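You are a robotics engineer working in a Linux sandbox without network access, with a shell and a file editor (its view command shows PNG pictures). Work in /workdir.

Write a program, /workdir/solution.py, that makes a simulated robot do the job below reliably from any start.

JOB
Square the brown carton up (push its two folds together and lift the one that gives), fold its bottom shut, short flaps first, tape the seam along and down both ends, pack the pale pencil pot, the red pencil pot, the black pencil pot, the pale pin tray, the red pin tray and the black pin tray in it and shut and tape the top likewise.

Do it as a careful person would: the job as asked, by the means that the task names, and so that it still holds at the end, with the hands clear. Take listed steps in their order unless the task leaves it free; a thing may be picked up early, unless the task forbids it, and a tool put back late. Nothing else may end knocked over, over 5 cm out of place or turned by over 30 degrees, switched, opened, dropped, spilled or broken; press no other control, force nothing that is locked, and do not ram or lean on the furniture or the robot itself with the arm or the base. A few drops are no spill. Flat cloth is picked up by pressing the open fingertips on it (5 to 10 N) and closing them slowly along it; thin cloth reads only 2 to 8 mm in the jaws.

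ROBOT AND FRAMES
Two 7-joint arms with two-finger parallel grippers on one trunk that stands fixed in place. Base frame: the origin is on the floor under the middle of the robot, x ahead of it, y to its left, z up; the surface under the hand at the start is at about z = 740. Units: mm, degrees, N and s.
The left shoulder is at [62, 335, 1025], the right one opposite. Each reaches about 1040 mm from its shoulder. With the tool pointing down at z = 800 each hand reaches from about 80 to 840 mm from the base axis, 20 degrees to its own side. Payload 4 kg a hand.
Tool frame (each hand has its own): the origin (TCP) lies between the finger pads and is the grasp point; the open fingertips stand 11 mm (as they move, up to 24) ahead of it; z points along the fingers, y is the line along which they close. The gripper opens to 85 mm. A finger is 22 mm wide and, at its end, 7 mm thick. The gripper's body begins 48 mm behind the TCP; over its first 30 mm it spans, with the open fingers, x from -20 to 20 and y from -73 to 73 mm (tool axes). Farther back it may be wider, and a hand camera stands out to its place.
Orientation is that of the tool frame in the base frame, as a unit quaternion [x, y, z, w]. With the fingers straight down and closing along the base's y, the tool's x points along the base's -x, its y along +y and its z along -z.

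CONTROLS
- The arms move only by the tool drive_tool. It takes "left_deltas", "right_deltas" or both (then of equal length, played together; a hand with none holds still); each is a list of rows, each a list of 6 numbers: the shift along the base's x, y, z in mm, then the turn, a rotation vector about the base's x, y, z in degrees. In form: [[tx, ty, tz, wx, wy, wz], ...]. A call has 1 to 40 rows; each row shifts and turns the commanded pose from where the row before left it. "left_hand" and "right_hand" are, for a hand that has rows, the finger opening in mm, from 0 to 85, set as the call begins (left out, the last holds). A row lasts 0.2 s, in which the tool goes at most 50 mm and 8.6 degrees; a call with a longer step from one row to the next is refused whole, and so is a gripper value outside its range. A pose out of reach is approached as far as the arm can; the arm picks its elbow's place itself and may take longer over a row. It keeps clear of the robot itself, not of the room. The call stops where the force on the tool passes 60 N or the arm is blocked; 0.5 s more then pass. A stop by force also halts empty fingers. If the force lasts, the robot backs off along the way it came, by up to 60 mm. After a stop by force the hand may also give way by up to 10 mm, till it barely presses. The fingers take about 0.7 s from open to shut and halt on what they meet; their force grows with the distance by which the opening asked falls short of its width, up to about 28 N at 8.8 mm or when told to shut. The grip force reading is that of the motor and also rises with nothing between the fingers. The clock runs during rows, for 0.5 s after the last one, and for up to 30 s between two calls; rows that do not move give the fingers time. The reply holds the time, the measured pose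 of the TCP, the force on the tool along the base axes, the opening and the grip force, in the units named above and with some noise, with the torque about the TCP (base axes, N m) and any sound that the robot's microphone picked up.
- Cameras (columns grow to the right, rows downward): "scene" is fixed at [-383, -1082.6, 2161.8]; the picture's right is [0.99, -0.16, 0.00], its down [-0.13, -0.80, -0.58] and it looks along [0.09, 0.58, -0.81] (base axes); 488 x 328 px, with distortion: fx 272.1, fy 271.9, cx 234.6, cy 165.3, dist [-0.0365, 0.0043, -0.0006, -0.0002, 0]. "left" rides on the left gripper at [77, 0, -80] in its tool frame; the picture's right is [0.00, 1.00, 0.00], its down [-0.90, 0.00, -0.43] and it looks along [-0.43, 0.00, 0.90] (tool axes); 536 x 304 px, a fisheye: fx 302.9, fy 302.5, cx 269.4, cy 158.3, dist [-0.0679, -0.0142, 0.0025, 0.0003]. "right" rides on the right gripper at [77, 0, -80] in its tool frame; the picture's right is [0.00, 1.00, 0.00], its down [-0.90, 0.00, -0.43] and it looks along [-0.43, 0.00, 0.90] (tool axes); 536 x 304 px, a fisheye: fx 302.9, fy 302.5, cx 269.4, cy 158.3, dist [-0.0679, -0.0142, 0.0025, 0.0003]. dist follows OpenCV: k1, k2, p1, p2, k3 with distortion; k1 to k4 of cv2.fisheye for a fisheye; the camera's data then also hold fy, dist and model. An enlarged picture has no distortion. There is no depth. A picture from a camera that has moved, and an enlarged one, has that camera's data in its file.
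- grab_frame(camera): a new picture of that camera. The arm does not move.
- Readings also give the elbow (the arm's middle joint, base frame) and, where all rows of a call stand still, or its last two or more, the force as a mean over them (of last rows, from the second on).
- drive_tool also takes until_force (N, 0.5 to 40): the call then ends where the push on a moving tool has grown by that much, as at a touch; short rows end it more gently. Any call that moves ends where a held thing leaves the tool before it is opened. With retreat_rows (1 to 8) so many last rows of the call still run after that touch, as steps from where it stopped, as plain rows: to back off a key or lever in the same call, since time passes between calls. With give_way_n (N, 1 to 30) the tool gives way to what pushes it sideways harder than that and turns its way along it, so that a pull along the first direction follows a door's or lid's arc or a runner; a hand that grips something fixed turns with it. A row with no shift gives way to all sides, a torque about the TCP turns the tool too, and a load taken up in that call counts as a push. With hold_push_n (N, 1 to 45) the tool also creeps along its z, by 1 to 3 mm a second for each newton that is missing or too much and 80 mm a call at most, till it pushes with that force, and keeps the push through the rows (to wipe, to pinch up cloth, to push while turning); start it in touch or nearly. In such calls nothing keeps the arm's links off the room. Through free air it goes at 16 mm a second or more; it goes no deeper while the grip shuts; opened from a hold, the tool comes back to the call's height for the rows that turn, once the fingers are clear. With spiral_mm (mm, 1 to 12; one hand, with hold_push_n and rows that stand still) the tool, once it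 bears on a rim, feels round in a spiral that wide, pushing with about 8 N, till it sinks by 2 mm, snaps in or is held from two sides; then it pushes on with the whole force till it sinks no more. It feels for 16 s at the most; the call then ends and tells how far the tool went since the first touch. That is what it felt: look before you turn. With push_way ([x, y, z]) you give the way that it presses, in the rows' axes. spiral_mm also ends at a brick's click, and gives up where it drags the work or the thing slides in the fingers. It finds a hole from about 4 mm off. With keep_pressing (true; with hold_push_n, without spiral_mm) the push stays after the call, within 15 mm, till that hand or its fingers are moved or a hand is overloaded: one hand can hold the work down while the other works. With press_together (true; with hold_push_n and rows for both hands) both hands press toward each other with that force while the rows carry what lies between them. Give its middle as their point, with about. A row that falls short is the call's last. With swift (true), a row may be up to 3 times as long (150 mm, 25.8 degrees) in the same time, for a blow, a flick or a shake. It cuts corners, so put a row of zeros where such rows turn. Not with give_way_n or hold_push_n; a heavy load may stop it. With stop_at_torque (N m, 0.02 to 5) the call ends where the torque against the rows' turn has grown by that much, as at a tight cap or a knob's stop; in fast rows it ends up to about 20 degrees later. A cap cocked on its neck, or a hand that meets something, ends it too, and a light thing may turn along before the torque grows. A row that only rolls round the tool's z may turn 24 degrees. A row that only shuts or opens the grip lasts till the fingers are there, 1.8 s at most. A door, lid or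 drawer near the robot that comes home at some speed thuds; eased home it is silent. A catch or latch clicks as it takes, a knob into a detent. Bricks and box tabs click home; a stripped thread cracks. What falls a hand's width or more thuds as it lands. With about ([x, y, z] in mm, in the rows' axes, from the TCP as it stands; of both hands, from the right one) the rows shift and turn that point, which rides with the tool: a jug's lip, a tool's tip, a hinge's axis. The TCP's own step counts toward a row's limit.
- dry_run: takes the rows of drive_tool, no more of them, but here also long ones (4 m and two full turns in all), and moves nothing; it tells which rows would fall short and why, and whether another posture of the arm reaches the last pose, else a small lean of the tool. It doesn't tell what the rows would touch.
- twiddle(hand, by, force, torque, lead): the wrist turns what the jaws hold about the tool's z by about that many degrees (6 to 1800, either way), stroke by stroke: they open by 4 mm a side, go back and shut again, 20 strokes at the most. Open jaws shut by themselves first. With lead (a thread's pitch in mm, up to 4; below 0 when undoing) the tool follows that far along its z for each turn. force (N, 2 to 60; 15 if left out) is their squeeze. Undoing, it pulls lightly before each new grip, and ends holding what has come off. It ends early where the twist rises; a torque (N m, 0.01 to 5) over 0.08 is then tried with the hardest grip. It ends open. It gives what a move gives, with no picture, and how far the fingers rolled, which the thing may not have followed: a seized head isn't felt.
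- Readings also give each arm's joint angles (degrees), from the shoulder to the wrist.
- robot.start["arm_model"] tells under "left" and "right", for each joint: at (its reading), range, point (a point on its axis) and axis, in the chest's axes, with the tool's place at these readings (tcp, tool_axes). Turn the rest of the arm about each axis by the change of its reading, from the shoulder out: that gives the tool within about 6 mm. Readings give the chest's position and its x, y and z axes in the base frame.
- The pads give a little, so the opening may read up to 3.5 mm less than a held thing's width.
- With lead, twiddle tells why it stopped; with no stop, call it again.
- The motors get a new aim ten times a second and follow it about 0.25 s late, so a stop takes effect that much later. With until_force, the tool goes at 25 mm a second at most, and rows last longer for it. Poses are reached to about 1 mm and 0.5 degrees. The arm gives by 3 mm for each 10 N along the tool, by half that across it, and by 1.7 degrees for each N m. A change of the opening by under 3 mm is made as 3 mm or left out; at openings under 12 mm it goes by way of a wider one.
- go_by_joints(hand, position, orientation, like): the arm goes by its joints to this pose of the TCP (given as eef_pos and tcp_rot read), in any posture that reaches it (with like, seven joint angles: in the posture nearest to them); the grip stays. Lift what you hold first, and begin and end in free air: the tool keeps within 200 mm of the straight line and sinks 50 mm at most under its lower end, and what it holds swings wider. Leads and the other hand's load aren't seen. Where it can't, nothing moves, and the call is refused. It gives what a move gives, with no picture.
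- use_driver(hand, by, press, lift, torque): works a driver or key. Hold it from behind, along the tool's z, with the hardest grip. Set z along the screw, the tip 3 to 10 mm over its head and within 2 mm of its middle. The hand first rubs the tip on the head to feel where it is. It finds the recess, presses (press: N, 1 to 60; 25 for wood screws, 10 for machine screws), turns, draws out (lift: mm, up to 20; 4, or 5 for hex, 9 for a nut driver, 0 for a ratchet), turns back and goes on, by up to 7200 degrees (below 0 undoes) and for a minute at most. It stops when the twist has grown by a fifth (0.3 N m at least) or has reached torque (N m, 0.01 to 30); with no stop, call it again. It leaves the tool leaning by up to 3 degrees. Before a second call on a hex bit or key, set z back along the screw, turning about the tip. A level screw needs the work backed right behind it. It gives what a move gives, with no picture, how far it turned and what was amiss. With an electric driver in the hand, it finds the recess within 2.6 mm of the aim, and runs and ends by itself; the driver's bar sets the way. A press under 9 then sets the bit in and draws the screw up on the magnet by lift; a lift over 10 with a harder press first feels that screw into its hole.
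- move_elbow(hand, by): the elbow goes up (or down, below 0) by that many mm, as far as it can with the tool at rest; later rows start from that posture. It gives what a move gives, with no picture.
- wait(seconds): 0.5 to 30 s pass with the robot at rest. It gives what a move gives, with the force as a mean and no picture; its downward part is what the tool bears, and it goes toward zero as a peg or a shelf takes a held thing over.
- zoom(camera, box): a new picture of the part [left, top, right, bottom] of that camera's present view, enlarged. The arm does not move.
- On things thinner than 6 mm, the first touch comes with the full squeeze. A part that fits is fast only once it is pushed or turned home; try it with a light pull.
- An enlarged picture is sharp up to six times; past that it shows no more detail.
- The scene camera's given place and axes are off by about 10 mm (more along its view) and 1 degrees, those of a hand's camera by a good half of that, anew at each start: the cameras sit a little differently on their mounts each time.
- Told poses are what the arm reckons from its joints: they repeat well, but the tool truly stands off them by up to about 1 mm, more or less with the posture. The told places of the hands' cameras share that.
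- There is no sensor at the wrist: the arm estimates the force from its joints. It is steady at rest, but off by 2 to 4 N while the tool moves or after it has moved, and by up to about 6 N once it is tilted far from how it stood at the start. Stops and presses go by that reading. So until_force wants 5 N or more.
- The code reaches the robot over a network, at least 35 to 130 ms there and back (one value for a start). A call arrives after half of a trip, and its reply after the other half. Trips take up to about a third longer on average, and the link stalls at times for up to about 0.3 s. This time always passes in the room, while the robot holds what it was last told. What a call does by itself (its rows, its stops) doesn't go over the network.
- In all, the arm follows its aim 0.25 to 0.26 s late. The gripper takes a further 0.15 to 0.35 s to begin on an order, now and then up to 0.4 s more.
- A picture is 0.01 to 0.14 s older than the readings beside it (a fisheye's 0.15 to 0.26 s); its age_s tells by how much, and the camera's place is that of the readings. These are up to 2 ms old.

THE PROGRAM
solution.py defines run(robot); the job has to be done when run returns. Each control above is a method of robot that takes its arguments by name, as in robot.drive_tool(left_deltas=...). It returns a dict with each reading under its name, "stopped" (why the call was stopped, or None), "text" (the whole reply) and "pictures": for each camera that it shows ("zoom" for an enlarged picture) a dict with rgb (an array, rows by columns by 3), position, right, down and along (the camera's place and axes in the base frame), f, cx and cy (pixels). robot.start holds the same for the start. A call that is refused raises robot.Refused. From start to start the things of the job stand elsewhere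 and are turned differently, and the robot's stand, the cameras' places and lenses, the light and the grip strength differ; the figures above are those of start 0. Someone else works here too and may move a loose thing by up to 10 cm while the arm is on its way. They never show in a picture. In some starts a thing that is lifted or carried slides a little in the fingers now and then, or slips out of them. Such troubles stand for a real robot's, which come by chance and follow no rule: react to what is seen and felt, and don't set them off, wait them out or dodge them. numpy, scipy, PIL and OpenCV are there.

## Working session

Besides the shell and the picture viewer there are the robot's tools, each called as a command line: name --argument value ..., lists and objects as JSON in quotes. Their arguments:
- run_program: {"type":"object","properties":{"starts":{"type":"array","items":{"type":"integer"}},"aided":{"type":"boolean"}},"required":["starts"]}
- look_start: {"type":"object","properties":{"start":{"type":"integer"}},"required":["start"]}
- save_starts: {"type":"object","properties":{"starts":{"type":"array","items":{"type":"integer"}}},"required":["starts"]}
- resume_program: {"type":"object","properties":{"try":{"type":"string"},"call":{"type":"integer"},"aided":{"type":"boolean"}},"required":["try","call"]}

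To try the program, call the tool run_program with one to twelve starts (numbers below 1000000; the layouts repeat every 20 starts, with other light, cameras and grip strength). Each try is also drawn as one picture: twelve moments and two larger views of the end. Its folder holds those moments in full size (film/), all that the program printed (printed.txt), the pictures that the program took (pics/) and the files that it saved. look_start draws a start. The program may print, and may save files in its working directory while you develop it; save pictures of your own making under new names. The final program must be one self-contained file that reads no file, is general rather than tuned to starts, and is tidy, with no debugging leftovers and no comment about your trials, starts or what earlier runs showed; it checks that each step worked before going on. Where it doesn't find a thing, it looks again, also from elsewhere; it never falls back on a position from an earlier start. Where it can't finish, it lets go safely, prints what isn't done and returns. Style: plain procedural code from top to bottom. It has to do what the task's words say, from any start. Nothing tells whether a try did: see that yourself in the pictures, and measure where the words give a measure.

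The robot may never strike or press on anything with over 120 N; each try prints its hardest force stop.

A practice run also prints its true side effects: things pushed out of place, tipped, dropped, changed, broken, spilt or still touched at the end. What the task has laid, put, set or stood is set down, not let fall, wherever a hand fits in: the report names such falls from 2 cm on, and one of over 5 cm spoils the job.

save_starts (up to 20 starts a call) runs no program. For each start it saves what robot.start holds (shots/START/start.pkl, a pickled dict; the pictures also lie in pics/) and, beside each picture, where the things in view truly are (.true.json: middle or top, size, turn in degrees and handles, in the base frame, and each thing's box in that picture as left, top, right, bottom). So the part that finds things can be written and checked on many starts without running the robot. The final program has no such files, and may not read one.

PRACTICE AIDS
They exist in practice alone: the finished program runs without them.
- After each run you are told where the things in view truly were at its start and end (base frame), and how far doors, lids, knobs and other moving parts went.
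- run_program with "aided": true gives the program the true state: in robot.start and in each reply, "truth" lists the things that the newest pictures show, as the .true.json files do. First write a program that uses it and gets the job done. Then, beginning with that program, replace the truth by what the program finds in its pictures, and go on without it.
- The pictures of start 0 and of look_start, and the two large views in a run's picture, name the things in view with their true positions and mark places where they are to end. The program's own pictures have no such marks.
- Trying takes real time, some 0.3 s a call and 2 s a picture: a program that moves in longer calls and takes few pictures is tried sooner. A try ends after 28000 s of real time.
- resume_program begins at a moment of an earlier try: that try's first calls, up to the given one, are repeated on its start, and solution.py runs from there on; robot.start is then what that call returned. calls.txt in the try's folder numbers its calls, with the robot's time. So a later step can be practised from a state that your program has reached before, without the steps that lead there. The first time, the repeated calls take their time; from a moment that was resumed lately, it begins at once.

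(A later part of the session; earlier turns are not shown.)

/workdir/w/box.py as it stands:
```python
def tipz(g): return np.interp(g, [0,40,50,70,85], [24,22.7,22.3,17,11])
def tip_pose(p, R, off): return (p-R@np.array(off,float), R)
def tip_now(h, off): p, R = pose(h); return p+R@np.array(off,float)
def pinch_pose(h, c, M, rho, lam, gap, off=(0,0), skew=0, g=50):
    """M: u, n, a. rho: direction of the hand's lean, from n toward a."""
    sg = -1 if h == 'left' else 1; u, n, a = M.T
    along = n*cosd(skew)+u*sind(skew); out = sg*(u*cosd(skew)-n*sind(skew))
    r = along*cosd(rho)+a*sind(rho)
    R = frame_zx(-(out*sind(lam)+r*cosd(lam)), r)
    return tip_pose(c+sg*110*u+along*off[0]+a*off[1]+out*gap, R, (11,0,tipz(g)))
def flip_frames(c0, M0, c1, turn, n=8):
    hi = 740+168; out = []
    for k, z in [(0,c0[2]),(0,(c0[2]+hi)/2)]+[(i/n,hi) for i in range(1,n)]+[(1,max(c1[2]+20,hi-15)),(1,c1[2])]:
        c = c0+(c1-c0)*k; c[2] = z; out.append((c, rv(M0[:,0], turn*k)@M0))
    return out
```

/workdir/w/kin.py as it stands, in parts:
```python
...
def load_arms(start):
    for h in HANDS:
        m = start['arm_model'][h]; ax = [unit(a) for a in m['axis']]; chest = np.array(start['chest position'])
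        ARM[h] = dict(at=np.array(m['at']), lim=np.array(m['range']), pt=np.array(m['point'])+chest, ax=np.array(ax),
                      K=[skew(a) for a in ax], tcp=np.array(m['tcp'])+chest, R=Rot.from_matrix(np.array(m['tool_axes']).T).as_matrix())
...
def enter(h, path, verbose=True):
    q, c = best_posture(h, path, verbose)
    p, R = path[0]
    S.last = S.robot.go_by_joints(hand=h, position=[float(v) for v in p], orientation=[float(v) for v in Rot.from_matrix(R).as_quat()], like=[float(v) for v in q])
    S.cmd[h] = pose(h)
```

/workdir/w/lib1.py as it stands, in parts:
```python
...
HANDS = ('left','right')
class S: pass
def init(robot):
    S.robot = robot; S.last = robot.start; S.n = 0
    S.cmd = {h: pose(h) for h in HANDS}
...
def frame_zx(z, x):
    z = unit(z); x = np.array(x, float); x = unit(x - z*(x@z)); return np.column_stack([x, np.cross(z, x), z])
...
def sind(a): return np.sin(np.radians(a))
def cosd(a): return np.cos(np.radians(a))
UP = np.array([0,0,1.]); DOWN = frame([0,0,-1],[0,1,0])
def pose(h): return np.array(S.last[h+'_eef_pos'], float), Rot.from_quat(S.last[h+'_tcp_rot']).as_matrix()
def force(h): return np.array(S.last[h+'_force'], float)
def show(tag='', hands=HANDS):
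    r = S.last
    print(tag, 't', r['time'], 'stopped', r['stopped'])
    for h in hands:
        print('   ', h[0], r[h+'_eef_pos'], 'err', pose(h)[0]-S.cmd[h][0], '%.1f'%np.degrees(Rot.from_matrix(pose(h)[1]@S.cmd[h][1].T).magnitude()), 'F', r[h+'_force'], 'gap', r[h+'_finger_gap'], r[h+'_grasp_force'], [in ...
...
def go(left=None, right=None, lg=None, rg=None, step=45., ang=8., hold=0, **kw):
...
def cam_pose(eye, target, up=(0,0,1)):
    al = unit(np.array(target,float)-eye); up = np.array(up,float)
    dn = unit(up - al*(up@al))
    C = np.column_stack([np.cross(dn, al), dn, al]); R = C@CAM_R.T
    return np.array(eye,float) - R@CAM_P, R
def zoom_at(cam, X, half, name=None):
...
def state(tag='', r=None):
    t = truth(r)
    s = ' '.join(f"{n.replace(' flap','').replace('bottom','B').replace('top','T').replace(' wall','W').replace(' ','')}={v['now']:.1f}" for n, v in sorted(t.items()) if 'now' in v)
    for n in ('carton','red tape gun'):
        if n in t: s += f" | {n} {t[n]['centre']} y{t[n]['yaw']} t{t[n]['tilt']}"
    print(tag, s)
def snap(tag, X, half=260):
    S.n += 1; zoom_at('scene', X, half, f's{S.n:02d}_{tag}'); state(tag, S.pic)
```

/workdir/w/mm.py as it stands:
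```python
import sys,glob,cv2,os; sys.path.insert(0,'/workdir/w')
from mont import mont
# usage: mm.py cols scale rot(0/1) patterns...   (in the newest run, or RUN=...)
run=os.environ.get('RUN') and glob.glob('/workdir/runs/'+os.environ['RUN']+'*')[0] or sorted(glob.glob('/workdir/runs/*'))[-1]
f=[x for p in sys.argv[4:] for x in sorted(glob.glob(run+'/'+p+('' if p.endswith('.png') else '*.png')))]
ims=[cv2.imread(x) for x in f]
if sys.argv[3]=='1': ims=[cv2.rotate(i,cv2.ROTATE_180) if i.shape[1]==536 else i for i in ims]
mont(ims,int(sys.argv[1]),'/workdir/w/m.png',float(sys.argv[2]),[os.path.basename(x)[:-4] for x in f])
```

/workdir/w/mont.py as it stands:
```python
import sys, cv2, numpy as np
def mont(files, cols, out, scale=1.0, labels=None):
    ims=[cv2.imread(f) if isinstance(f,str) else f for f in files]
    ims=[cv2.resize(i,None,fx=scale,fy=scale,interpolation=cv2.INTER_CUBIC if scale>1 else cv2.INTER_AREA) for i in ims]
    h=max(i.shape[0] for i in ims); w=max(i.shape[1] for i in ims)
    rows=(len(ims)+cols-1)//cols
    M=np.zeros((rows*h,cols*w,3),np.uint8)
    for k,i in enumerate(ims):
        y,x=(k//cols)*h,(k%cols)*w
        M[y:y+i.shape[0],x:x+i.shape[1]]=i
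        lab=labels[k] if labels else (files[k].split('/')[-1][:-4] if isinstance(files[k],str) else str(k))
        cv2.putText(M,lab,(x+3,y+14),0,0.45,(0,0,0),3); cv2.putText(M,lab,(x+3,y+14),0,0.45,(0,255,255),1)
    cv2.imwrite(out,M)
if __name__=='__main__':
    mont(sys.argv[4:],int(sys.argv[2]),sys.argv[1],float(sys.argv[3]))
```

resume_program --try "018_start3" --call 25 --aided true

```text
start 3: the program ran to its end; ended at 119 s after 21 calls; force stops 0; side effects: none; picture: runs/019_start3/film.png
truly, at the start (base frame, mm): brown carton middle [373.0, -155.0, 742.0], turned -90.0 degrees; pale pencil pot middle [572.0, 179.0, 775.0], turned -32.0 degrees; brown carton inside top [331.0, -155.0, 823.0], turned -90.0 degrees; red pencil pot middle [383.0, 103.0, 775.0], turned -168.0 degrees; black pencil pot middle [235.0, 185.0, 775.0], turned 3.0 degrees; pale pin tray middle [545.0, -47.0, 757.0], turned -80.0 degrees; red pin tray middle [345.0, 256.0, 757.0], turned 152.0 degrees; black pin tray middle [581.0, 64.0, 757.0], turned 144.0 degrees; leaflet middle [707.0, -235.0, 873.0], turned -90.0 degrees; brown carton front top flap middle [462.0, -155.0, 742.0], turned to 0.0 degrees (shut 90.0, open 0.0); brown carton left top flap middle [458.0, -125.0, 748.0], turned to 0.0 degrees (shut 90.0, open 0.0); brown carton back top flap middle [462.0, -315.0, 751.0], turned to 0.0 degrees (shut 90.0, open 0.0); brown carton left wall middle [373.0, -125.0, 748.0], turned to 2.0 degrees (shut 90.0, open 0.0); brown carton back wall middle [373.0, -315.0, 751.0], turned to 178.0 degrees (shut 90.0, open 0.0); brown carton left bottom flap middle [288.0, -125.0, 748.0], turned to 0.0 degrees (shut 90.0, open 0.0); brown carton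 front bottom flap middle [284.0, -155.0, 742.0], turned to 0.0 degrees (shut 90.0, open 0.0)
truly, at the end (base frame, mm): brown carton middle [293.0, -228.0, 869.0], turned -92.0 degrees; pale pencil pot middle [572.0, 179.0, 775.0], turned -32.0 degrees; brown carton inside top [374.0, -231.0, 911.0], turned -92.0 degrees; red pencil pot middle [383.0, 103.0, 775.0], turned -168.0 degrees; black pencil pot middle [235.0, 185.0, 775.0], turned 3.0 degrees; pale pin tray middle [545.0, -47.0, 757.0], turned -80.0 degrees; red pin tray middle [345.0, 256.0, 757.0], turned 152.0 degrees; black pin tray middle [581.0, 64.0, 757.0], turned 144.0 degrees; brown carton left wall middle [377.0, -124.0, 869.0], turned to 86.4 degrees (shut 90.0, open 0.0); brown carton right wall middle [371.0, -347.0, 869.0], turned to 86.4 degrees (shut 90.0, open 0.0); brown carton right bottom flap middle [371.0, -347.0, 954.0], turned to -0.0 degrees (shut 90.0, open 0.0); brown carton left bottom flap middle [377.0, -124.0, 954.0], turned to 0.0 degrees (shut 90.0, open 0.0); brown carton left top flap middle [377.0, -124.0, 784.0], turned to 0.0 degrees (shut 90.0, open 0.0); brown carton right top flap middle [371.0, -347.0, 784.0], turned to 0.0 degrees (shut 90.0, open 0.0); brown carton back wall middle [456.0, -243.0, 869.0], turned to 93.6 degrees (shut 90.0, open 0.0); brown carton back bottom flap middle [456.0, -243.0, 958.0], turned to 0.0 degrees (shut 90.0, open 0.0)
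truly, parts that move: brown carton front top flap turns from 90 (shut) to 0 (open) degrees: 0 at the start, 0 to 0 on the way, 0 at the end; brown carton left top flap turns from 90 (shut) to 0 (open) degrees: 0 at the start, 0 to 0 on the way, 0 at the end; brown carton back top flap turns from 90 (shut) to 0 (open) degrees: 0 at the start, 0 to 0 on the way, 0 at the end; brown carton left wall turns from 90 (shut) to 0 (open) degrees: 2 at the start, 2 to 86.9 on the way, 86.4 at the end; brown carton back wall turns from 90 (shut) to 0 (open) degrees: 178 at the start, 93.1 to 178 on the way, 93.6 at the end; brown carton left bottom flap turns from 90 (shut) to 0 (open) degrees: 0 at the start, 0 to 0 on the way, 0 at the end; brown carton front bottom flap turns from 90 (shut) to 0 (open) degrees: 0 at the start, 0 to 0.1 on the way, 0.1 at the end; brown carton right wall turns from 90 (shut) to 0 (open) degrees: 83.2 at the start, 72.2 to 86.9 on the way, 86.4 at the end
76, 115]
mid backT=0.0 backW=93.2 leftB=0.0 leftT=0.0 leftW=86.8 rightB=-0.0 rightT=-0.0 rightW=86.8 | carton [320.0, -244.0, 844.0] y-92.0 t32
end t 115.9 stopped None
    l [398.0, -102.9, 893.2] err [ 2.3  4.7 -0.7] 0.3 F [-0.8, 11.2, -1.6] gap 49.9 1.5 [-10, 102, -93, 76, 25, 65, 11]
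    r [388.6, -375.2, 893.8] err [ 0.1 -6.8 -0.1] 0.4 F [0.3, -15.0, -2.6] gap 51.7 3.3 [-52, 67, -27, 83, -20, 98, 71]
end backT=0.0 backW=93.1 leftB=0.0 leftT=0.0 leftW=86.9 rightB=-0.0 rightT=-0.0 rightW=86.9 | carton [293.0, -232.0, 903.0] y-90.0 t88
down t 117.7 stopped None
    l [397.7, -102.4, 869.0] err [ 2.   5.2 -0.9] 0.3 F [-0.5, 9.9, -0.5] gap 49.9 1.6 [-10, 104, -92, 75, 25, 65, 13]
    r [388.2, -375.2, 869.2] err [-0.3 -6.8 -0.7] 0.3 F [0.4, -13.9, -2.0] gap 50.8 3.5 [-52, 70, -27, 82, -19, 96, 72]
down backT=0.0 backW=93.5 leftB=0.0 leftT=0.0 leftW=86.5 rightB=-0.0 rightT=0.0 rightW=86.5 | carton [293.0, -231.0, 879.0] y-90.0 t88
free t 119.0 stopped stopped in row 4 (right hand): the held thing left the tool; the commanded pose is now the measured one
    l [398.9, -88.9, 869.2] err [0. 0. 0.] 0.0 F [-1.3, -1.4, -0.6] gap 48.8 0.1 [-11, 104, -92, 76, 25, 66, 14]
    r [385.4, -387.8, 870.2] err [0. 0. 0.] 0.0 F [3.4, -3.4, -1.2] gap 49.3 0.1 [-53, 70, -26, 81, -18, 98, 73]
free backB=0.0 backW=93.6 leftB=0.0 leftT=0.0 leftW=86.4 rightB=-0.0 rightT=0.0 rightW=86.4 | carton [293.0, -228.0, 869.0] y-92.0 t90
{'name': 'brown carton', 'centre': [293.0, -228.0, 869.0]}
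{'name': 'brown carton inside', 'top': [374.0, -231.0, 911.0]}
{'name': 'brown carton left wall', 'centre': [377.0, -124.0, 869.0], 'pivot': [457.0, -133.0, 869.0], 'now': 86.4}
{'name': 'brown carton right wall', 'centre': [371.0, -347.0, 869.0], 'pivot': [291.0, -338.0, 869.0], 'now': 86.4}
{'name': 'brown carton right bottom flap', 'centre': [371.0, -347.0, 954.0], 'pivot': [371.0, -347.0, 913.0], 'now': -0.0}
{'name': 'brown carton left bottom flap', 'centre': [377.0, -124.0, 954.0], 'pivot': [377.0, -124.0, 913.0], 'now': 0.0}
{'name': 'brown carton left top flap', 'centre': [377.0, -124.0, 784.0], 'pivot': [377.0, -124.0, 825.0], 'now': 0.0}
{'name': 'brown carton right top flap', 'centre': [371.0, -347.0, 784.0], 'pivot': [371.0, -347.0, 825.0], 'now': 0.0}
{'name': 'brown carton back wall', 'centre': [456.0, -243.0, 869.0], 'pivot': [451.0, -353.0, 869.0], 'now': 93.6}
{'name': 'brown carton back bottom flap', 'centre': [456.0, -243.0, 958.0], 'pivot': [456.0, -243.0, 917.0], 'now': 0.0}
```

```bash
cd /workdir; cat runs/018_start3/calls.txt | tail -4; python3 w/mm.py 4 0.8 0 's0*.png' 's1*.png'; cat runs/019_start3/printed.txt | cut -c1-200 | head -40
```

```text
24 75.3 s drive_tool
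25 76.7 s drive_tool
26 76.8 s grab_frame
27 77.0 s zoom
  posture left cost 1.5 [ 20  28 -16 130  57 -30   7] [   9   70  -21   76  127  -79 -113] max [ 33  70  48 130 128  80 114]
  posture right cost 1.0 [-86  67 -50 100 -10  70 147] [-50  69 -25  83 -20  96  74] max [ 86  73  52 108  21  97 150]
near backW=100.4 frontT=0.0 leftB=0.0 leftT=0.0 leftW=79.6 rightB=-0.0 rightT=-0.0 rightW=79.6 | carton [361.0, -225.0, 742.0] y-92.0 t0 | red tape gun [392.0, -571.0, 769.0] y10.0 t0
gap10 t 104.3 stopped None
    l [374.1, -110.8, 843.3] err [-0.  -0.  -0.8] 0.1 F [-1.2, -1.1, -3.1] gap 49.9 0.0 [31, 40, -10, 128, 39, -37, 23]
    r [374.0, -399.1, 832.5] err [-0.1  0.1  0.5] 0.2 F [0.4, -3.0, -3.9] gap 49.5 0.1 [-85, 73, -49, 105, -7, 60, 149]
pinch backT=0.0 backW=104.7 frontT=0.0 leftB=0.0 leftT=0.0 leftW=75.3 rightB=-0.0 rightT=-0.0 rightW=75.3 | carton [361.0, -225.0, 742.0] y-92.0 t0
gap4 t 105.7 stopped None
    l [374.3, -116.3, 842.8] err [ 0.2  0.4 -0.3] 0.1 F [-2.2, 0.2, -0.4] gap 49.9 0.5 [31, 40, -10, 127, 39, -36, 23]
    r [374.0, -394.0, 832.9] err [-0.1 -0.7 -0.2] 0.3 F [1.1, -4.0, -3.7] gap 49.9 0.6 [-85, 73, -49, 106, -7, 58, 149]
pinch backT=0.0 backW=107.6 frontT=0.0 leftB=0.0 leftT=0.0 leftW=72.4 rightB=-0.0 rightT=-0.0 rightW=72.4 | carton [361.0, -225.0, 742.0] y-92.0 t0
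gap0 t 107.0 stopped None
    l [374.0, -116.8, 842.3] err [-0.1  3.8 -0.1] 0.3 F [-3.8, 5.3, 1.7] gap 50.8 2.1 [31, 40, -11, 127, 39, -35, 22]
    r [374.7, -393.2, 834.0] err [ 0.6 -3.8  0.2] 0.7 F [1.8, -8.9, -4.4] gap 50.8 2.0 [-85, 73, -49, 107, -7, 58, 149]
pinch backT=0.0 backW=107.7 frontT=0.0 leftB=0.0 leftT=0.0 leftW=72.3 rightB=-0.0 rightT=-0.0 rightW=72.3 | carton [362.0, -225.0, 742.0] y-92.0 t0
gap-4 t 108.3 stopped None
    l [372.5, -118.3, 840.5] err [-1.6  6.3 -1.2] 0.9 F [-2.7, 11.7, 1.7] gap 52.8 3.1 [31, 40, -11, 127, 40, -35, 22]
    r [375.9, -392.5, 834.1] err [ 1.8 -7.1 -0.4] 1.3 F [4.4, -13.6, -3.5] gap 51.7 3.4 [-85, 73, -49, 107, -7, 57, 149]
pinch backT=0.0 backW=107.8 frontT=0.0 leftB=0.0 leftT=0.0 leftW=72.2 rightB=-0.0 rightT=-0.0 rightW=72.2 | carton [363.0, -225.0, 742.0] y-92.0 t0
mid t 112.0 stopped None
    l [387.2, -113.5, 924.0] err [ 1.4  4.7 -1.7] 0.5 F [-1.3, 11.4, -3.0] gap 49.9 1.5 [-12, 74, -87, 103, 54, 36, 8]
    r [381.8, -386.1, 919.3] err [ 0.  -7.  -0.4] 0.5 F [-0.1, -15.5, -2.7] gap 51.7 3.0 [-72, 58, -45, 99, -15, 76, 115]
mid backT=0.0 backW=93.2 leftB=0.0 leftT=0.0 leftW=86.8 rightB=-0.0 rightT=-0.0 rightW=86.8 | carton [320.0, -244.0, 844.0] y-92.0 t32
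end t 115.9 stopped None
    l [398.0, -102.9, 893.2] err [ 2.3  4.7 -0.7] 0.3 F [-0.8, 11.2, -1.6] gap 49.9 1.5 [-10, 102, -93, 76, 25, 65, 11]
    r [388.6, -375.2, 893.8] err [ 0.1 -6.8 -0.1] 0.4 F [0.3, -15.0, -2.6] gap 51.7 3.3 [-52, 67, -27, 83, -20, 98, 71]
end backT=0.0 backW=93.1 leftB=0.0 leftT=0.0 leftW=86.9 rightB=-0.0 rightT=-0.0 rightW=86.9 | carton [293.0, -232.0, 903.0] y-90.0 t88
down t 117.7 stopped None
    l [397.7, -102.4, 869.0] err [ 2.   5.2 -0.9] 0.3 F [-0.5, 9.9, -0.5] gap 49.9 1.6 [-10, 104, -92, 75, 25, 65, 13]
    r [388.2, -375.2, 869.2] err [-0.3 -6.8 -0.7] 0.3 F [0.4, -13.9, -2.0] gap 50.8 3.5 [-52, 70, -27, 82, -19, 96, 72]
down backT=0.0 backW=93.5 leftB=0.0 leftT=0.0 leftW=86.5 rightB=-0.0 rightT=0.0 rightW=86.5 | carton [293.0, -231.0, 879.0] y-90.0 t88
free t 119.0 stopped stopped in row 4 (right hand): the held thing left the tool; the commanded pose is now the measured one
    l [398.9, -88.9, 869.2] err [0. 0. 0.] 0.0 F [-1.3, -1.4, -0.6] gap 48.8 0.1 [-11, 104, -92, 76, 25, 66, 14]
    r [385.4, -387.8, 870.2] err [0. 0. 0.] 0.0 F [3.4, -3.4, -1.2] gap 49.3 0.1 [-53, 70, -26, 81, -18, 98, 73]
free backB=0.0 backW=93.6 leftB=0.0 leftT=0.0 leftW=86.4 rightB=-0.0 rightT=0.0 rightW=86.4 | carton [293.0, -228.0, 869.0] y-92.0 t90
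{'name': 'brown carton', 'centre': [293.0, -228.0, 869.0]}
{'name': 'brown carton inside', 'top': [374.0, -231.0, 911.0]}
{'name': 'brown carton left wall', 'centre': [377.0, -124.0, 869.0], 'pivot': [457.0, -133.0, 869.0], 'now': 86.4}
{'name': 'brown carton right wall', 'centre': [371.0, -347.0, 869.0], 'pivot': [291.0, -338.0, 869.0], 'now': 86.4}
{'name': 'brown carton right bottom flap', 'centre': [371.0, -347.0, 954.0], 'pivot': [371.0, -347.0, 913.0], 'now': -0.0}
```

View /workdir/w/m.png

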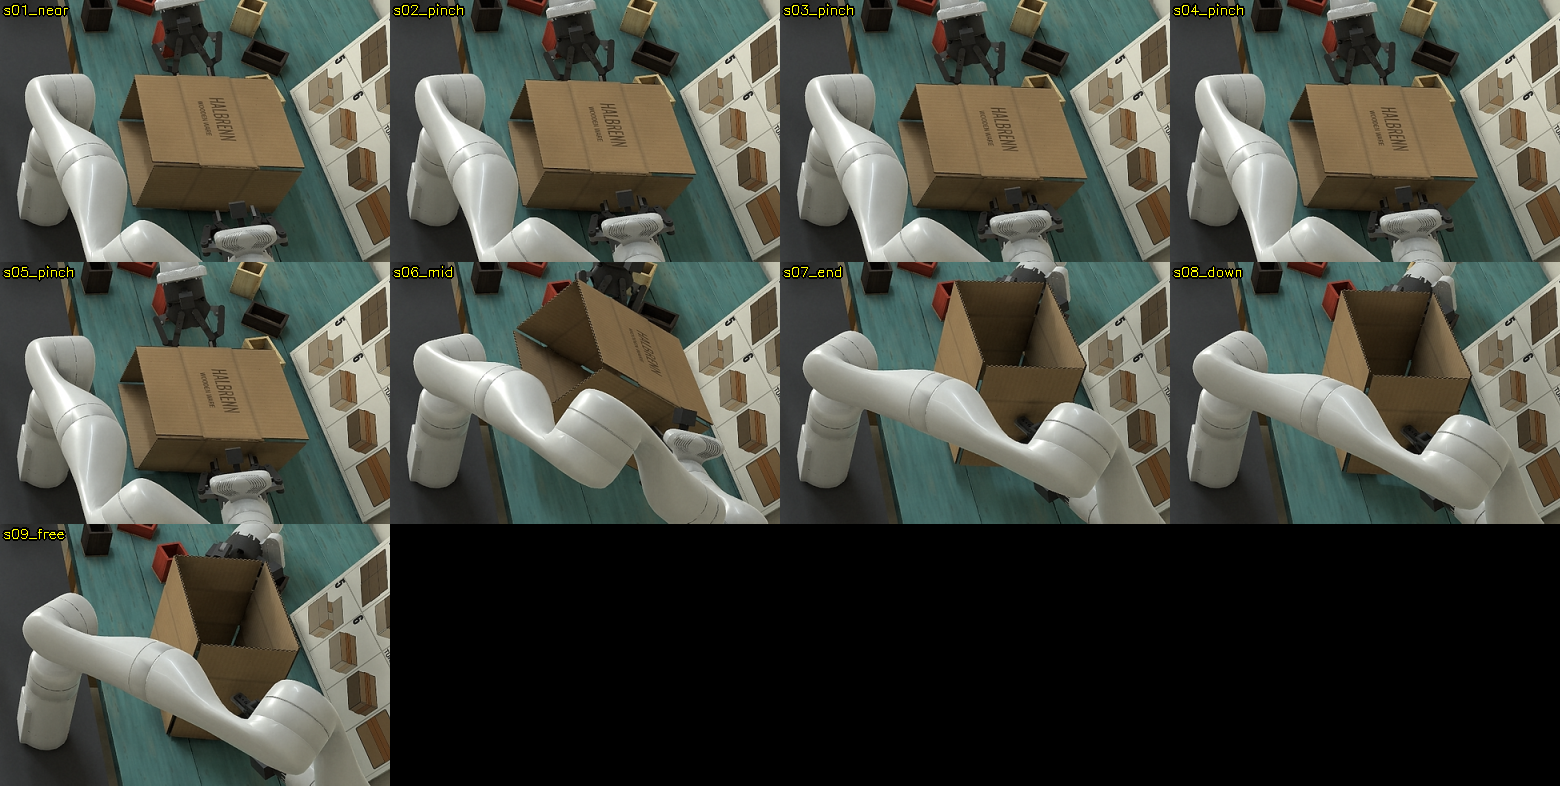

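```bash
cd /workdir; cat runs/019_start3/calls.txt | tail -3; cat >> w/lib1.py <<'E'
def go2(**kw):
    """go, and go on after a 'left the tool' stop"""
    for _ in range(3):
        r = go(**kw)
        if not (r['stopped'] and 'left the tool' in r['stopped']): return r
        for h in HANDS:
            if isinstance(kw.get(h), list): kw[h] = kw[h][-1:]
    return r
E
cat > w/e7.py <<'E'
def run(robot):
    init(robot); load_arms(robot.start)
    u = np.array([cosd(-92),sind(-92),0]); v = np.cross(UP, u)
    T = np.array([374,-235.5,917.])
    def P(a, b, z): return T+a*u+b*v+z*UP
    (pl, Rl), (pr, Rr) = pose('left'), pose('right')
    go(left=[(pl-60*u+20*UP,Rl),(pl-100*u+250*UP,Rl)], right=[(pr+60*u+20*UP,Rr),(pr+100*u+250*UP,Rr)], lg=0, rg=0)
    def RH(sg, t): return frame_zx(-UP*cosd(t)-sg*u*sind(t), v)
    def fl(h, b, r=66, gap=0):
        sg = -1 if h == 'left' else 1
        p = P(sg*(110-r*sind(b)+(3+gap)*cosd(b)), 0, -4+r*cosd(b)+(3+gap)*sind(b))
        R = RH(sg, np.interp(b,[0,90,140],[35,25,15]))
        return tip_pose(p, R, (0,7*np.sign(R[:,1]@(-sg*u))*np.interp(b,[40,80],[1,-1]),24))
    for h in HANDS:
        sg = -1 if h == 'left' else 1
        enter(h, [tip_pose(P(sg*170,0,200), RH(sg,35), (0,0,24)), fl(h,0), fl(h,90)])
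    go(**{h: [fl(h,0,110,25), fl(h,0,66,25), fl(h,0,66,6)] for h in HANDS}, hold=3); snap('near', T, 200)
    F0 = {h: force(h) for h in HANDS}
    def arc(b0, b1):
        go2(**{h: [fl(h,b) for b in np.linspace(b0,b1,int(abs(b1-b0)/8)+2)] for h in HANDS}, hold=3)
        print(b1, [(force(h)-F0[h]) for h in HANDS], [pose(h)[0]-S.cmd[h][0] for h in HANDS]); state('   live')
    b0 = 0
    for b in (20,40,60,80,95):
        arc(b0, b); b0 = b
    snap('b95', T, 200)
    for b in (80,60,40,20):
        arc(b0, b); b0 = b
    snap('b20', T, 200)
    for b in (95,120):
        arc(b0, b); b0 = b
    snap('b120', T, 200)
    arc(120, 20); snap('b20', T, 200)
E
cat w/lib1.py w/kin.py w/box.py w/e7.py > solution.py
```

```text
44 117.8 s zoom
45 119.0 s drive_tool
46 119.1 s zoom
```

resume_program --try "019_start3" --call 45 --aided true

```text
start 3: the program ran to its end; ended at 160 s after 22 calls; force stops 0; side effects: none; picture: runs/020_start3/film.png
truly, at the start (base frame, mm): brown carton middle [373.0, -155.0, 742.0], turned -90.0 degrees; pale pencil pot middle [572.0, 179.0, 775.0], turned -32.0 degrees; brown carton inside top [331.0, -155.0, 823.0], turned -90.0 degrees; red pencil pot middle [383.0, 103.0, 775.0], turned -168.0 degrees; black pencil pot middle [235.0, 185.0, 775.0], turned 3.0 degrees; pale pin tray middle [545.0, -47.0, 757.0], turned -80.0 degrees; red pin tray middle [345.0, 256.0, 757.0], turned 152.0 degrees; black pin tray middle [581.0, 64.0, 757.0], turned 144.0 degrees; leaflet middle [707.0, -235.0, 873.0], turned -90.0 degrees; brown carton front top flap middle [462.0, -155.0, 742.0], turned to 0.0 degrees (shut 90.0, open 0.0); brown carton left top flap middle [458.0, -125.0, 748.0], turned to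 0.0 degrees (shut 90.0, open 0.0); brown carton back top flap middle [462.0, -315.0, 751.0], turned to 0.0 degrees (shut 90.0, open 0.0); brown carton left wall middle [373.0, -125.0, 748.0], turned to 2.0 degrees (shut 90.0, open 0.0); brown carton back wall middle [373.0, -315.0, 751.0], turned to 178.0 degrees (shut 90.0, open 0.0); brown carton left bottom flap middle [288.0, -125.0, 748.0], turned to 0.0 degrees (shut 90.0, open 0.0); brown carton front bottom flap middle [284.0, -155.0, 742.0], turned to 0.0 degrees (shut 90.0, open 0.0)
truly, at the end (base frame, mm): brown carton middle [291.0, -232.0, 869.0], turned -92.0 degrees; pale pencil pot middle [572.0, 179.0, 775.0], turned -32.0 degrees; brown carton inside top [373.0, -234.0, 911.0], turned -92.0 degrees; red pencil pot middle [383.0, 103.0, 775.0], turned -168.0 degrees; black pencil pot middle [235.0, 185.0, 775.0], turned 3.0 degrees; pale pin tray middle [545.0, -47.0, 757.0], turned -80.0 degrees; red pin tray middle [345.0, 256.0, 757.0], turned 152.0 degrees; black pin tray middle [581.0, 64.0, 757.0], turned 144.0 degrees; brown carton left bottom flap middle [375.0, -159.0, 934.0], turned to 59.1 degrees (shut 90.0, open 0.0); brown carton right bottom flap middle [372.0, -312.0, 934.0], turned to 59.8 degrees (shut 90.0, open 0.0); brown carton left wall middle [377.0, -124.0, 869.0], turned to 88.8 degrees (shut 90.0, open 0.0); brown carton right wall middle [370.0, -348.0, 869.0], turned to 88.8 degrees (shut 90.0, open 0.0); brown carton back bottom flap middle [454.0, -240.0, 958.0], turned to 1.5 degrees (shut 90.0, open 0.0); brown carton front bottom flap middle [292.0, -232.0, 958.0], turned to 0.2 degrees (shut 90.0, open 0.0); brown carton back wall middle [455.0, -240.0, 869.0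], turned to 91.2 degrees (shut 90.0, open 0.0); brown carton left top flap middle [376.0, -124.0, 784.0], turned to 0.0 degrees (shut 90.0, open 0.0)
truly, parts that move: brown carton front top flap turns from 90 (shut) to 0 (open) degrees: 0 at the start, 0 to 1.2 on the way, 1.2 at the end; brown carton left top flap turns from 90 (shut) to 0 (open) degrees: 0 at the start, 0 to 0 on the way, 0 at the end; brown carton back top flap turns from 90 (shut) to 0 (open) degrees: 0 at the start, 0 to 1.8 on the way, 1.8 at the end; brown carton left wall turns from 90 (shut) to 0 (open) degrees: 2 at the start, 2 to 89.2 on the way, 88.8 at the end; brown carton back wall turns from 90 (shut) to 0 (open) degrees: 178 at the start, 90.8 to 178 on the way, 91.2 at the end; brown carton left bottom flap turns from 90 (shut) to 0 (open) degrees: 0 at the start, 0 to 108.9 on the way, 59.1 at the end; brown carton front bottom flap turns from 90 (shut) to 0 (open) degrees: 0 at the start, 0 to 0.2 on the way, 0.2 at the end; brown carton right wall turns from 90 (shut) to 0 (open) degrees: 83.2 at the start, 72.2 to 89.2 on the way, 88.8 at the end
 leftB=92.5 leftT=0.0 leftW=89.2 rightB=92.1 rightT=0.0 rightW=89.2 | carton [292.0, -232.0, 869.0] y-92.0 t90
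b95 backB=0.0 backW=90.9 frontB=0.2 leftB=92.5 leftT=0.0 leftW=89.1 rightB=92.1 rightW=89.1 | carton [292.0, -232.0, 869.0] y-92.0 t90
80 [array([0.3, 1.4, 0.1]), array([ 0. , -1. ,  1.4])] [array([ 0.5, -0.2,  0.2]), array([ 1. , -0.4, -0.2])]
   live backB=0.0 backW=91.1 frontB=0.2 leftB=78.6 leftT=0.0 leftW=88.9 rightB=78.7 rightW=88.9 | carton [293.0, -232.0, 869.0] y-92.0 t90
60 [array([0.2, 0.9, 0.6]), array([-2.2, -1. ,  0.5])] [array([-0.7,  0. , -0.2]), array([ 0.3, -0.3, -0.2])]
   live backB=0.0 backW=91.1 frontB=0.2 leftB=60.2 leftT=0.0 leftW=88.9 rightB=60.0 rightW=88.9 | carton [292.0, -232.0, 869.0] y-92.0 t90
40 [array([ 1.3, -1.2,  0.8]), array([-0.7, -0.7,  0.6])] [array([-0.3, -0.3, -0.9]), array([ 0.2,  0. , -0.2])]
   live backB=0.0 backW=91.1 frontB=0.2 leftB=48.2 leftT=0.0 leftW=88.9 rightB=48.1 rightW=88.9 | carton [292.0, -232.0, 869.0] y-92.0 t90
20 [array([-2. ,  0.1, -1.3]), array([-2.6,  0.4, -1.2])] [array([-0.2,  0.1,  0.2]), array([ 0.2, -0.3, -0.4])]
   live backB=0.0 backW=91.1 frontB=0.2 leftB=48.2 leftW=88.9 rightB=48.1 rightT=0.0 rightW=88.9 | carton [292.0, -232.0, 869.0] y-92.0 t90
b20 backB=0.0 backT=0.4 backW=91.1 frontB=0.2 leftB=48.2 leftT=0.0 leftW=88.9 rightB=48.1 rightT=0.0 rightW=88.9 | carton [292.0, -232.0, 869.0] y-92.0 t90
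95 [array([-1. ,  0. ,  3.6]), array([-0.7,  0.5,  2.1])] [array([-0.1, -0.4,  0.5]), array([1. , 0. , 0.7])]
   live backB=0.0 backW=91.2 frontB=0.2 frontT=0.8 leftB=92.6 leftT=0.0 leftW=88.8 rightB=92.2 rightT=0.0 rightW=88.8 | carton [292.0, -232.0, 869.0] y-92.0 t90
120 [array([-0.6,  1.1, 14.3]), array([-2. , -0.2, 17.2])] [array([ 1.6, -1.3,  9.8]), array([ 4.3, -0.3,  6.5])]
   live backB=1.7 backT=1.8 backW=91.3 frontB=0.2 leftB=108.9 leftT=0.0 leftW=88.7 rightB=111.6 rightT=0.0 rightW=88.7 | carton [294.0, -232.0, 869.0] y-92.0 t90
b120 backB=1.7 backW=91.3 frontB=0.2 leftB=108.9 leftW=88.7 rightB=111.6 rightT=0.0 rightW=88.7 | carton [294.0, -232.0, 869.0] y-92.0 t90
20 [array([-2. ,  0.4,  0. ]), array([ 0.7, -0.8, -1.1])] [array([ 0.1, -0.7, -0.5]), array([ 0. , -0.1,  0.2])]
   live backB=1.5 backW=91.2 frontB=0.2 leftB=59.1 leftT=0.0 leftW=88.8 rightB=59.8 rightW=88.8 | carton [291.0, -232.0, 869.0] y-92.0 t90
b20 backB=1.5 backW=91.2 frontB=0.2 frontT=1.2 leftB=59.1 leftT=0.0 leftW=88.8 rightB=59.8 rightT=0.0 rightW=88.8 | carton [291.0, -232.0, 869.0] y-92.0 t90
```

```bash
cd /workdir; python3 w/mm.py 3 1 0 's0*.png' 's1*.png'; cat runs/020_start3/printed.txt | cut -c1-170 | sed 's/array//g' | head -60
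```

```text
  posture left cost 0.3 [ -3  15 -46  87 -18  60 -31] [ 33  36 -26  85   0  40 -51] max [ 33  36  46 100  18  60  51]
  posture right cost 0.2 [-84  23 -63  84 -12  96  18] [-61  22 -58 119  -7  49   7] max [ 84  27  63 119  12  96  21]
near backB=0.0 backW=93.6 frontB=0.2 frontT=0.3 leftB=0.0 leftT=0.0 leftW=86.4 rightB=-0.0 rightT=0.0 rightW=86.4 | carton [293.0, -228.0, 869.0] y-92.0 t90
20 [([-0.1,  2.4,  1.1]), ([-0.5, -3.7, -0.2])] [([ 0.3,  1. , -0.6]), ([ 0.7, -1.2, -0. ])]
   live backB=0.0 backW=91.2 frontB=0.2 frontT=0.3 leftB=18.0 leftT=0.0 leftW=88.9 rightB=17.7 rightT=0.0 rightW=88.9 | carton [293.0, -232.0, 869.0] y-92.0 t90
40 [([-0.5,  4.7,  0.2]), ([ 0.7, -6. , -0.6])] [([0. , 1.7, 0. ]), ([ 0.4, -2. ,  0.5])]
   live backB=0.0 backW=90.9 frontB=0.2 frontT=0.3 leftB=37.9 leftT=0.0 leftW=89.1 rightB=37.6 rightT=0.0 rightW=89.1 | carton [292.0, -232.0, 869.0] y-92.0 t90
60 [([1.6, 1.5, 1.4]), ([-2.2, -3.7,  0.2])] [([0.2, 0.4, 0.6]), ([ 0.8, -0.8,  0.3])]
   live backB=0.0 backT=0.4 backW=90.8 frontB=0.2 leftB=59.3 leftT=0.0 leftW=89.2 rightB=59.5 rightT=0.0 rightW=89.2 | carton [292.0, -232.0, 869.0] y-92.0 t90
80 [([-0.7,  2. ,  1.4]), ([ 0.1, -3.1, -0.2])] [([-0.8, -0.2,  0.1]), ([ 0.1, -0.3,  0.6])]
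   live backB=0.0 backW=90.9 frontB=0.2 frontT=0.6 leftB=78.6 leftT=0.0 leftW=89.1 rightB=77.9 rightT=0.0 rightW=89.1 | carton [292.0, -232.0, 869.0] y-92.0 t90
95 [([ 0.6, -0.9,  2.5]), ([-3.2,  0.5,  0.6])] [([-0.9, -0.4,  0.6]), ([-0. ,  0.4,  0.5])]
   live backB=0.0 backW=90.8 frontB=0.2 frontT=0.8 leftB=92.5 leftT=0.0 leftW=89.2 rightB=92.1 rightT=0.0 rightW=89.2 | carton [292.0, -232.0, 869.0] y-92.0 t90
b95 backB=0.0 backW=90.9 frontB=0.2 leftB=92.5 leftT=0.0 leftW=89.1 rightB=92.1 rightW=89.1 | carton [292.0, -232.0, 869.0] y-92.0 t90
80 [([0.3, 1.4, 0.1]), ([ 0. , -1. ,  1.4])] [([ 0.5, -0.2,  0.2]), ([ 1. , -0.4, -0.2])]
   live backB=0.0 backW=91.1 frontB=0.2 leftB=78.6 leftT=0.0 leftW=88.9 rightB=78.7 rightW=88.9 | carton [293.0, -232.0, 869.0] y-92.0 t90
60 [([0.2, 0.9, 0.6]), ([-2.2, -1. ,  0.5])] [([-0.7,  0. , -0.2]), ([ 0.3, -0.3, -0.2])]
   live backB=0.0 backW=91.1 frontB=0.2 leftB=60.2 leftT=0.0 leftW=88.9 rightB=60.0 rightW=88.9 | carton [292.0, -232.0, 869.0] y-92.0 t90
40 [([ 1.3, -1.2,  0.8]), ([-0.7, -0.7,  0.6])] [([-0.3, -0.3, -0.9]), ([ 0.2,  0. , -0.2])]
   live backB=0.0 backW=91.1 frontB=0.2 leftB=48.2 leftT=0.0 leftW=88.9 rightB=48.1 rightW=88.9 | carton [292.0, -232.0, 869.0] y-92.0 t90
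20 [([-2. ,  0.1, -1.3]), ([-2.6,  0.4, -1.2])] [([-0.2,  0.1,  0.2]), ([ 0.2, -0.3, -0.4])]
   live backB=0.0 backW=91.1 frontB=0.2 leftB=48.2 leftW=88.9 rightB=48.1 rightT=0.0 rightW=88.9 | carton [292.0, -232.0, 869.0] y-92.0 t90
b20 backB=0.0 backT=0.4 backW=91.1 frontB=0.2 leftB=48.2 leftT=0.0 leftW=88.9 rightB=48.1 rightT=0.0 rightW=88.9 | carton [292.0, -232.0, 869.0] y-92.0 t90
95 [([-1. ,  0. ,  3.6]), ([-0.7,  0.5,  2.1])] [([-0.1, -0.4,  0.5]), ([1. , 0. , 0.7])]
   live backB=0.0 backW=91.2 frontB=0.2 frontT=0.8 leftB=92.6 leftT=0.0 leftW=88.8 rightB=92.2 rightT=0.0 rightW=88.8 | carton [292.0, -232.0, 869.0] y-92.0 t90
120 [([-0.6,  1.1, 14.3]), ([-2. , -0.2, 17.2])] [([ 1.6, -1.3,  9.8]), ([ 4.3, -0.3,  6.5])]
   live backB=1.7 backT=1.8 backW=91.3 frontB=0.2 leftB=108.9 leftT=0.0 leftW=88.7 rightB=111.6 rightT=0.0 rightW=88.7 | carton [294.0, -232.0, 869.0] y-92.0 t90
b120 backB=1.7 backW=91.3 frontB=0.2 leftB=108.9 leftW=88.7 rightB=111.6 rightT=0.0 rightW=88.7 | carton [294.0, -232.0, 869.0] y-92.0 t90
20 [([-2. ,  0.4,  0. ]), ([ 0.7, -0.8, -1.1])] [([ 0.1, -0.7, -0.5]), ([ 0. , -0.1,  0.2])]
   live backB=1.5 backW=91.2 frontB=0.2 leftB=59.1 leftT=0.0 leftW=88.8 rightB=59.8 rightW=88.8 | carton [291.0, -232.0, 869.0] y-92.0 t90
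b20 backB=1.5 backW=91.2 frontB=0.2 frontT=1.2 leftB=59.1 leftT=0.0 leftW=88.8 rightB=59.8 rightT=0.0 rightW=88.8 | carton [291.0, -232.0, 869.0] y-92.0 t90
```

View /workdir/w/m.png

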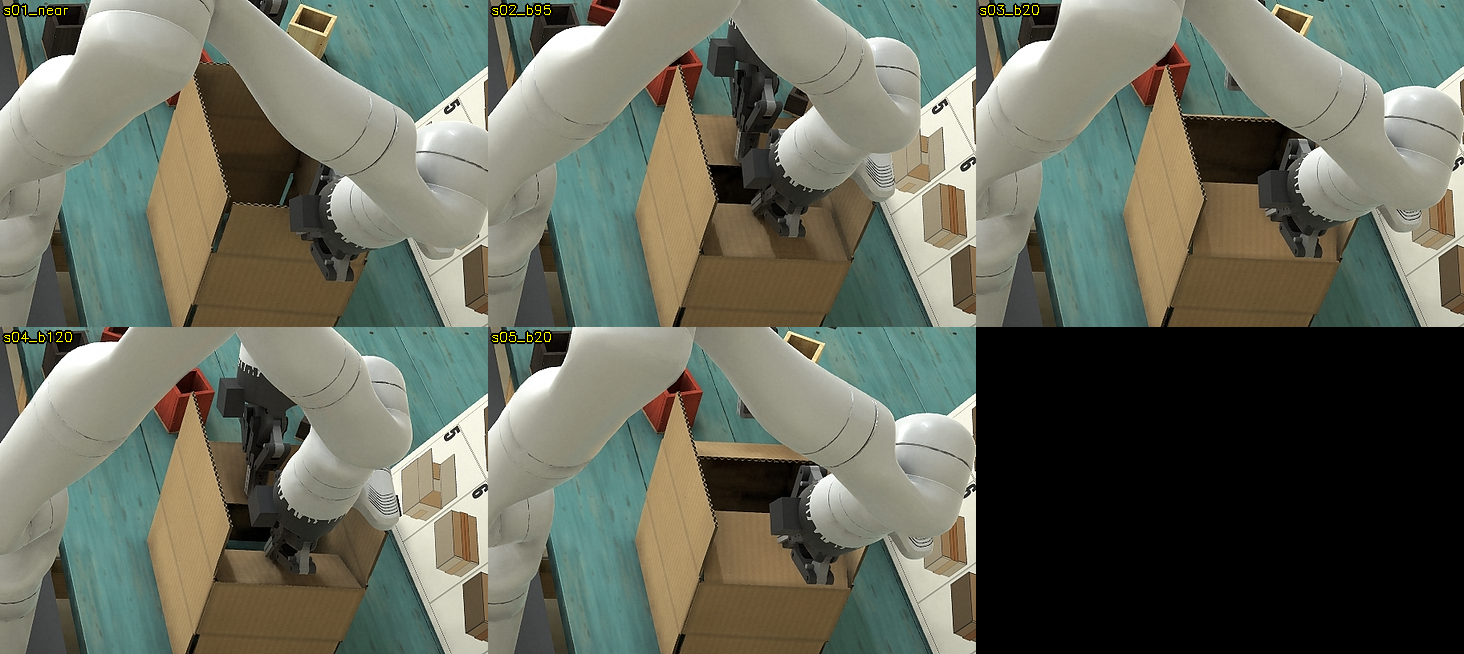

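```bash
cd /workdir; cat runs/020_start3/calls.txt | sed -n '44,52p'; cat >> w/box.py <<'E'
def touch_pose(p, nrm, R, g=0, finger=0):
    """Fingertips (or one of them) against the surface point p with outward normal nrm."""
    n = np.abs(R.T@nrm); half = 3.5 if finger else g/2+7
    return tip_pose(p+nrm*(11*n[0]+half*n[1]), R, (0, finger*(g/2+3.5), tipz(g)))
def flap_point(T, out, along, b, r, gap=0, short=False):
    """Point on a flap's outer face; out: the wall's normal; b: fold angle."""
    d = UP*cosd(b)-out*sind(b); n = out*cosd(b)+UP*sind(b)
    return T+out*(112 if short else 82)-4*short*UP+along+d*r+n*(1.5+gap), n
E
cat > w/e8.py <<'E'
def run(robot):
    init(robot); load_arms(robot.start)
    u = np.array([cosd(-92),sind(-92),0]); v = np.cross(UP, u)
    T = np.array([374,-235.5,917.])
    def P(a, b, z): return T+a*u+b*v+z*UP
    RL = frame_zx(-UP*cosd(35)+u*sind(35), v); RR = frame_zx(-UP, v)
    outer = np.sign(RR[:,1]@u)
    def sl(b, r=62, gap=0): return touch_pose(*flap_point(T, -u, -25*v, b, np.interp(b,[40,90],[r,42]), gap, True), RL)
    def sr(b, r=64, gap=0): return touch_pose(*flap_point(T, u, 42*v, b, r, gap, True), RR, 85, outer)
    def nl(b, r=64, gap=0): return touch_pose(*flap_point(T, -v, -75*u, b, r, gap), RL)
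    def fr(b, r=64, gap=0): return touch_pose(*flap_point(T, v, 45*u, b, r, gap), RR, 85)
    def up(ps, z): return (ps[0]+z*UP, ps[1])
    go(left=[up(pose('left'),80), sl(0,130,20)], right=[up(pose('right'),80), sr(0,130,20)], rg=85, hold=2)
    go(left=sl(0,62,20), right=sr(0,64,20)); snap('near', T, 200)
    go2(left=[sl(b) for b in (0,10,20,30,42,54,66,78,90,95,95)], right=[sr(b) for b in (0,10,20,30,40,50,60,70,80,88,95)], step=15, hold=1); show('short'); snap('short', T, 200)
    go(left=[up(sl(95),30), sl(30,110,20), up(nl(0,64,25),50), nl(0,64,25)], hold=1); snap('N0', T, 200)
    for b0, b1 in ((0,45),(45,91)):
        go2(left=[nl(b) for b in np.linspace(b0,b1,6)], step=15, hold=2); show(f'N{b1}'); snap(f'N{b1}', T, 200)
    go2(right=[up(sr(95),110), up(fr(0,64,25),50), fr(0,64,25)], hold=1); snap('F0', T, 200)
    for b0, b1 in ((0,45),(45,91)):
        go2(right=[fr(b) for b in np.linspace(b0,b1,6)], step=15, hold=2); show(f'F{b1}'); snap(f'F{b1}', T, 200)
    go2(left=up(nl(91),-5), right=up(fr(91),-5), step=3, hold=3); show('press'); state('press')
    go2(left=[nl(b) for b in (80,60,40)]+[up(nl(30),100)], right=[fr(b) for b in (80,60,40)]+[up(fr(30),100)], step=20); snap('free', T, 200)
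    go(right=cam_pose(P(260,0,200), T, up=u*-1+UP*0)); zoom_at('right', T, 150, 's20'); state('free', S.pic)
E
cat w/lib1.py w/kin.py w/box.py w/e8.py > solution.py
```

```text
44 117.8 s zoom
45 119.0 s drive_tool
46 121.8 s drive_tool
47 125.8 s go_by_joints
48 129.1 s go_by_joints
49 131.3 s drive_tool
50 131.4 s grab_frame
51 131.6 s zoom
52 133.6 s drive_tool
```

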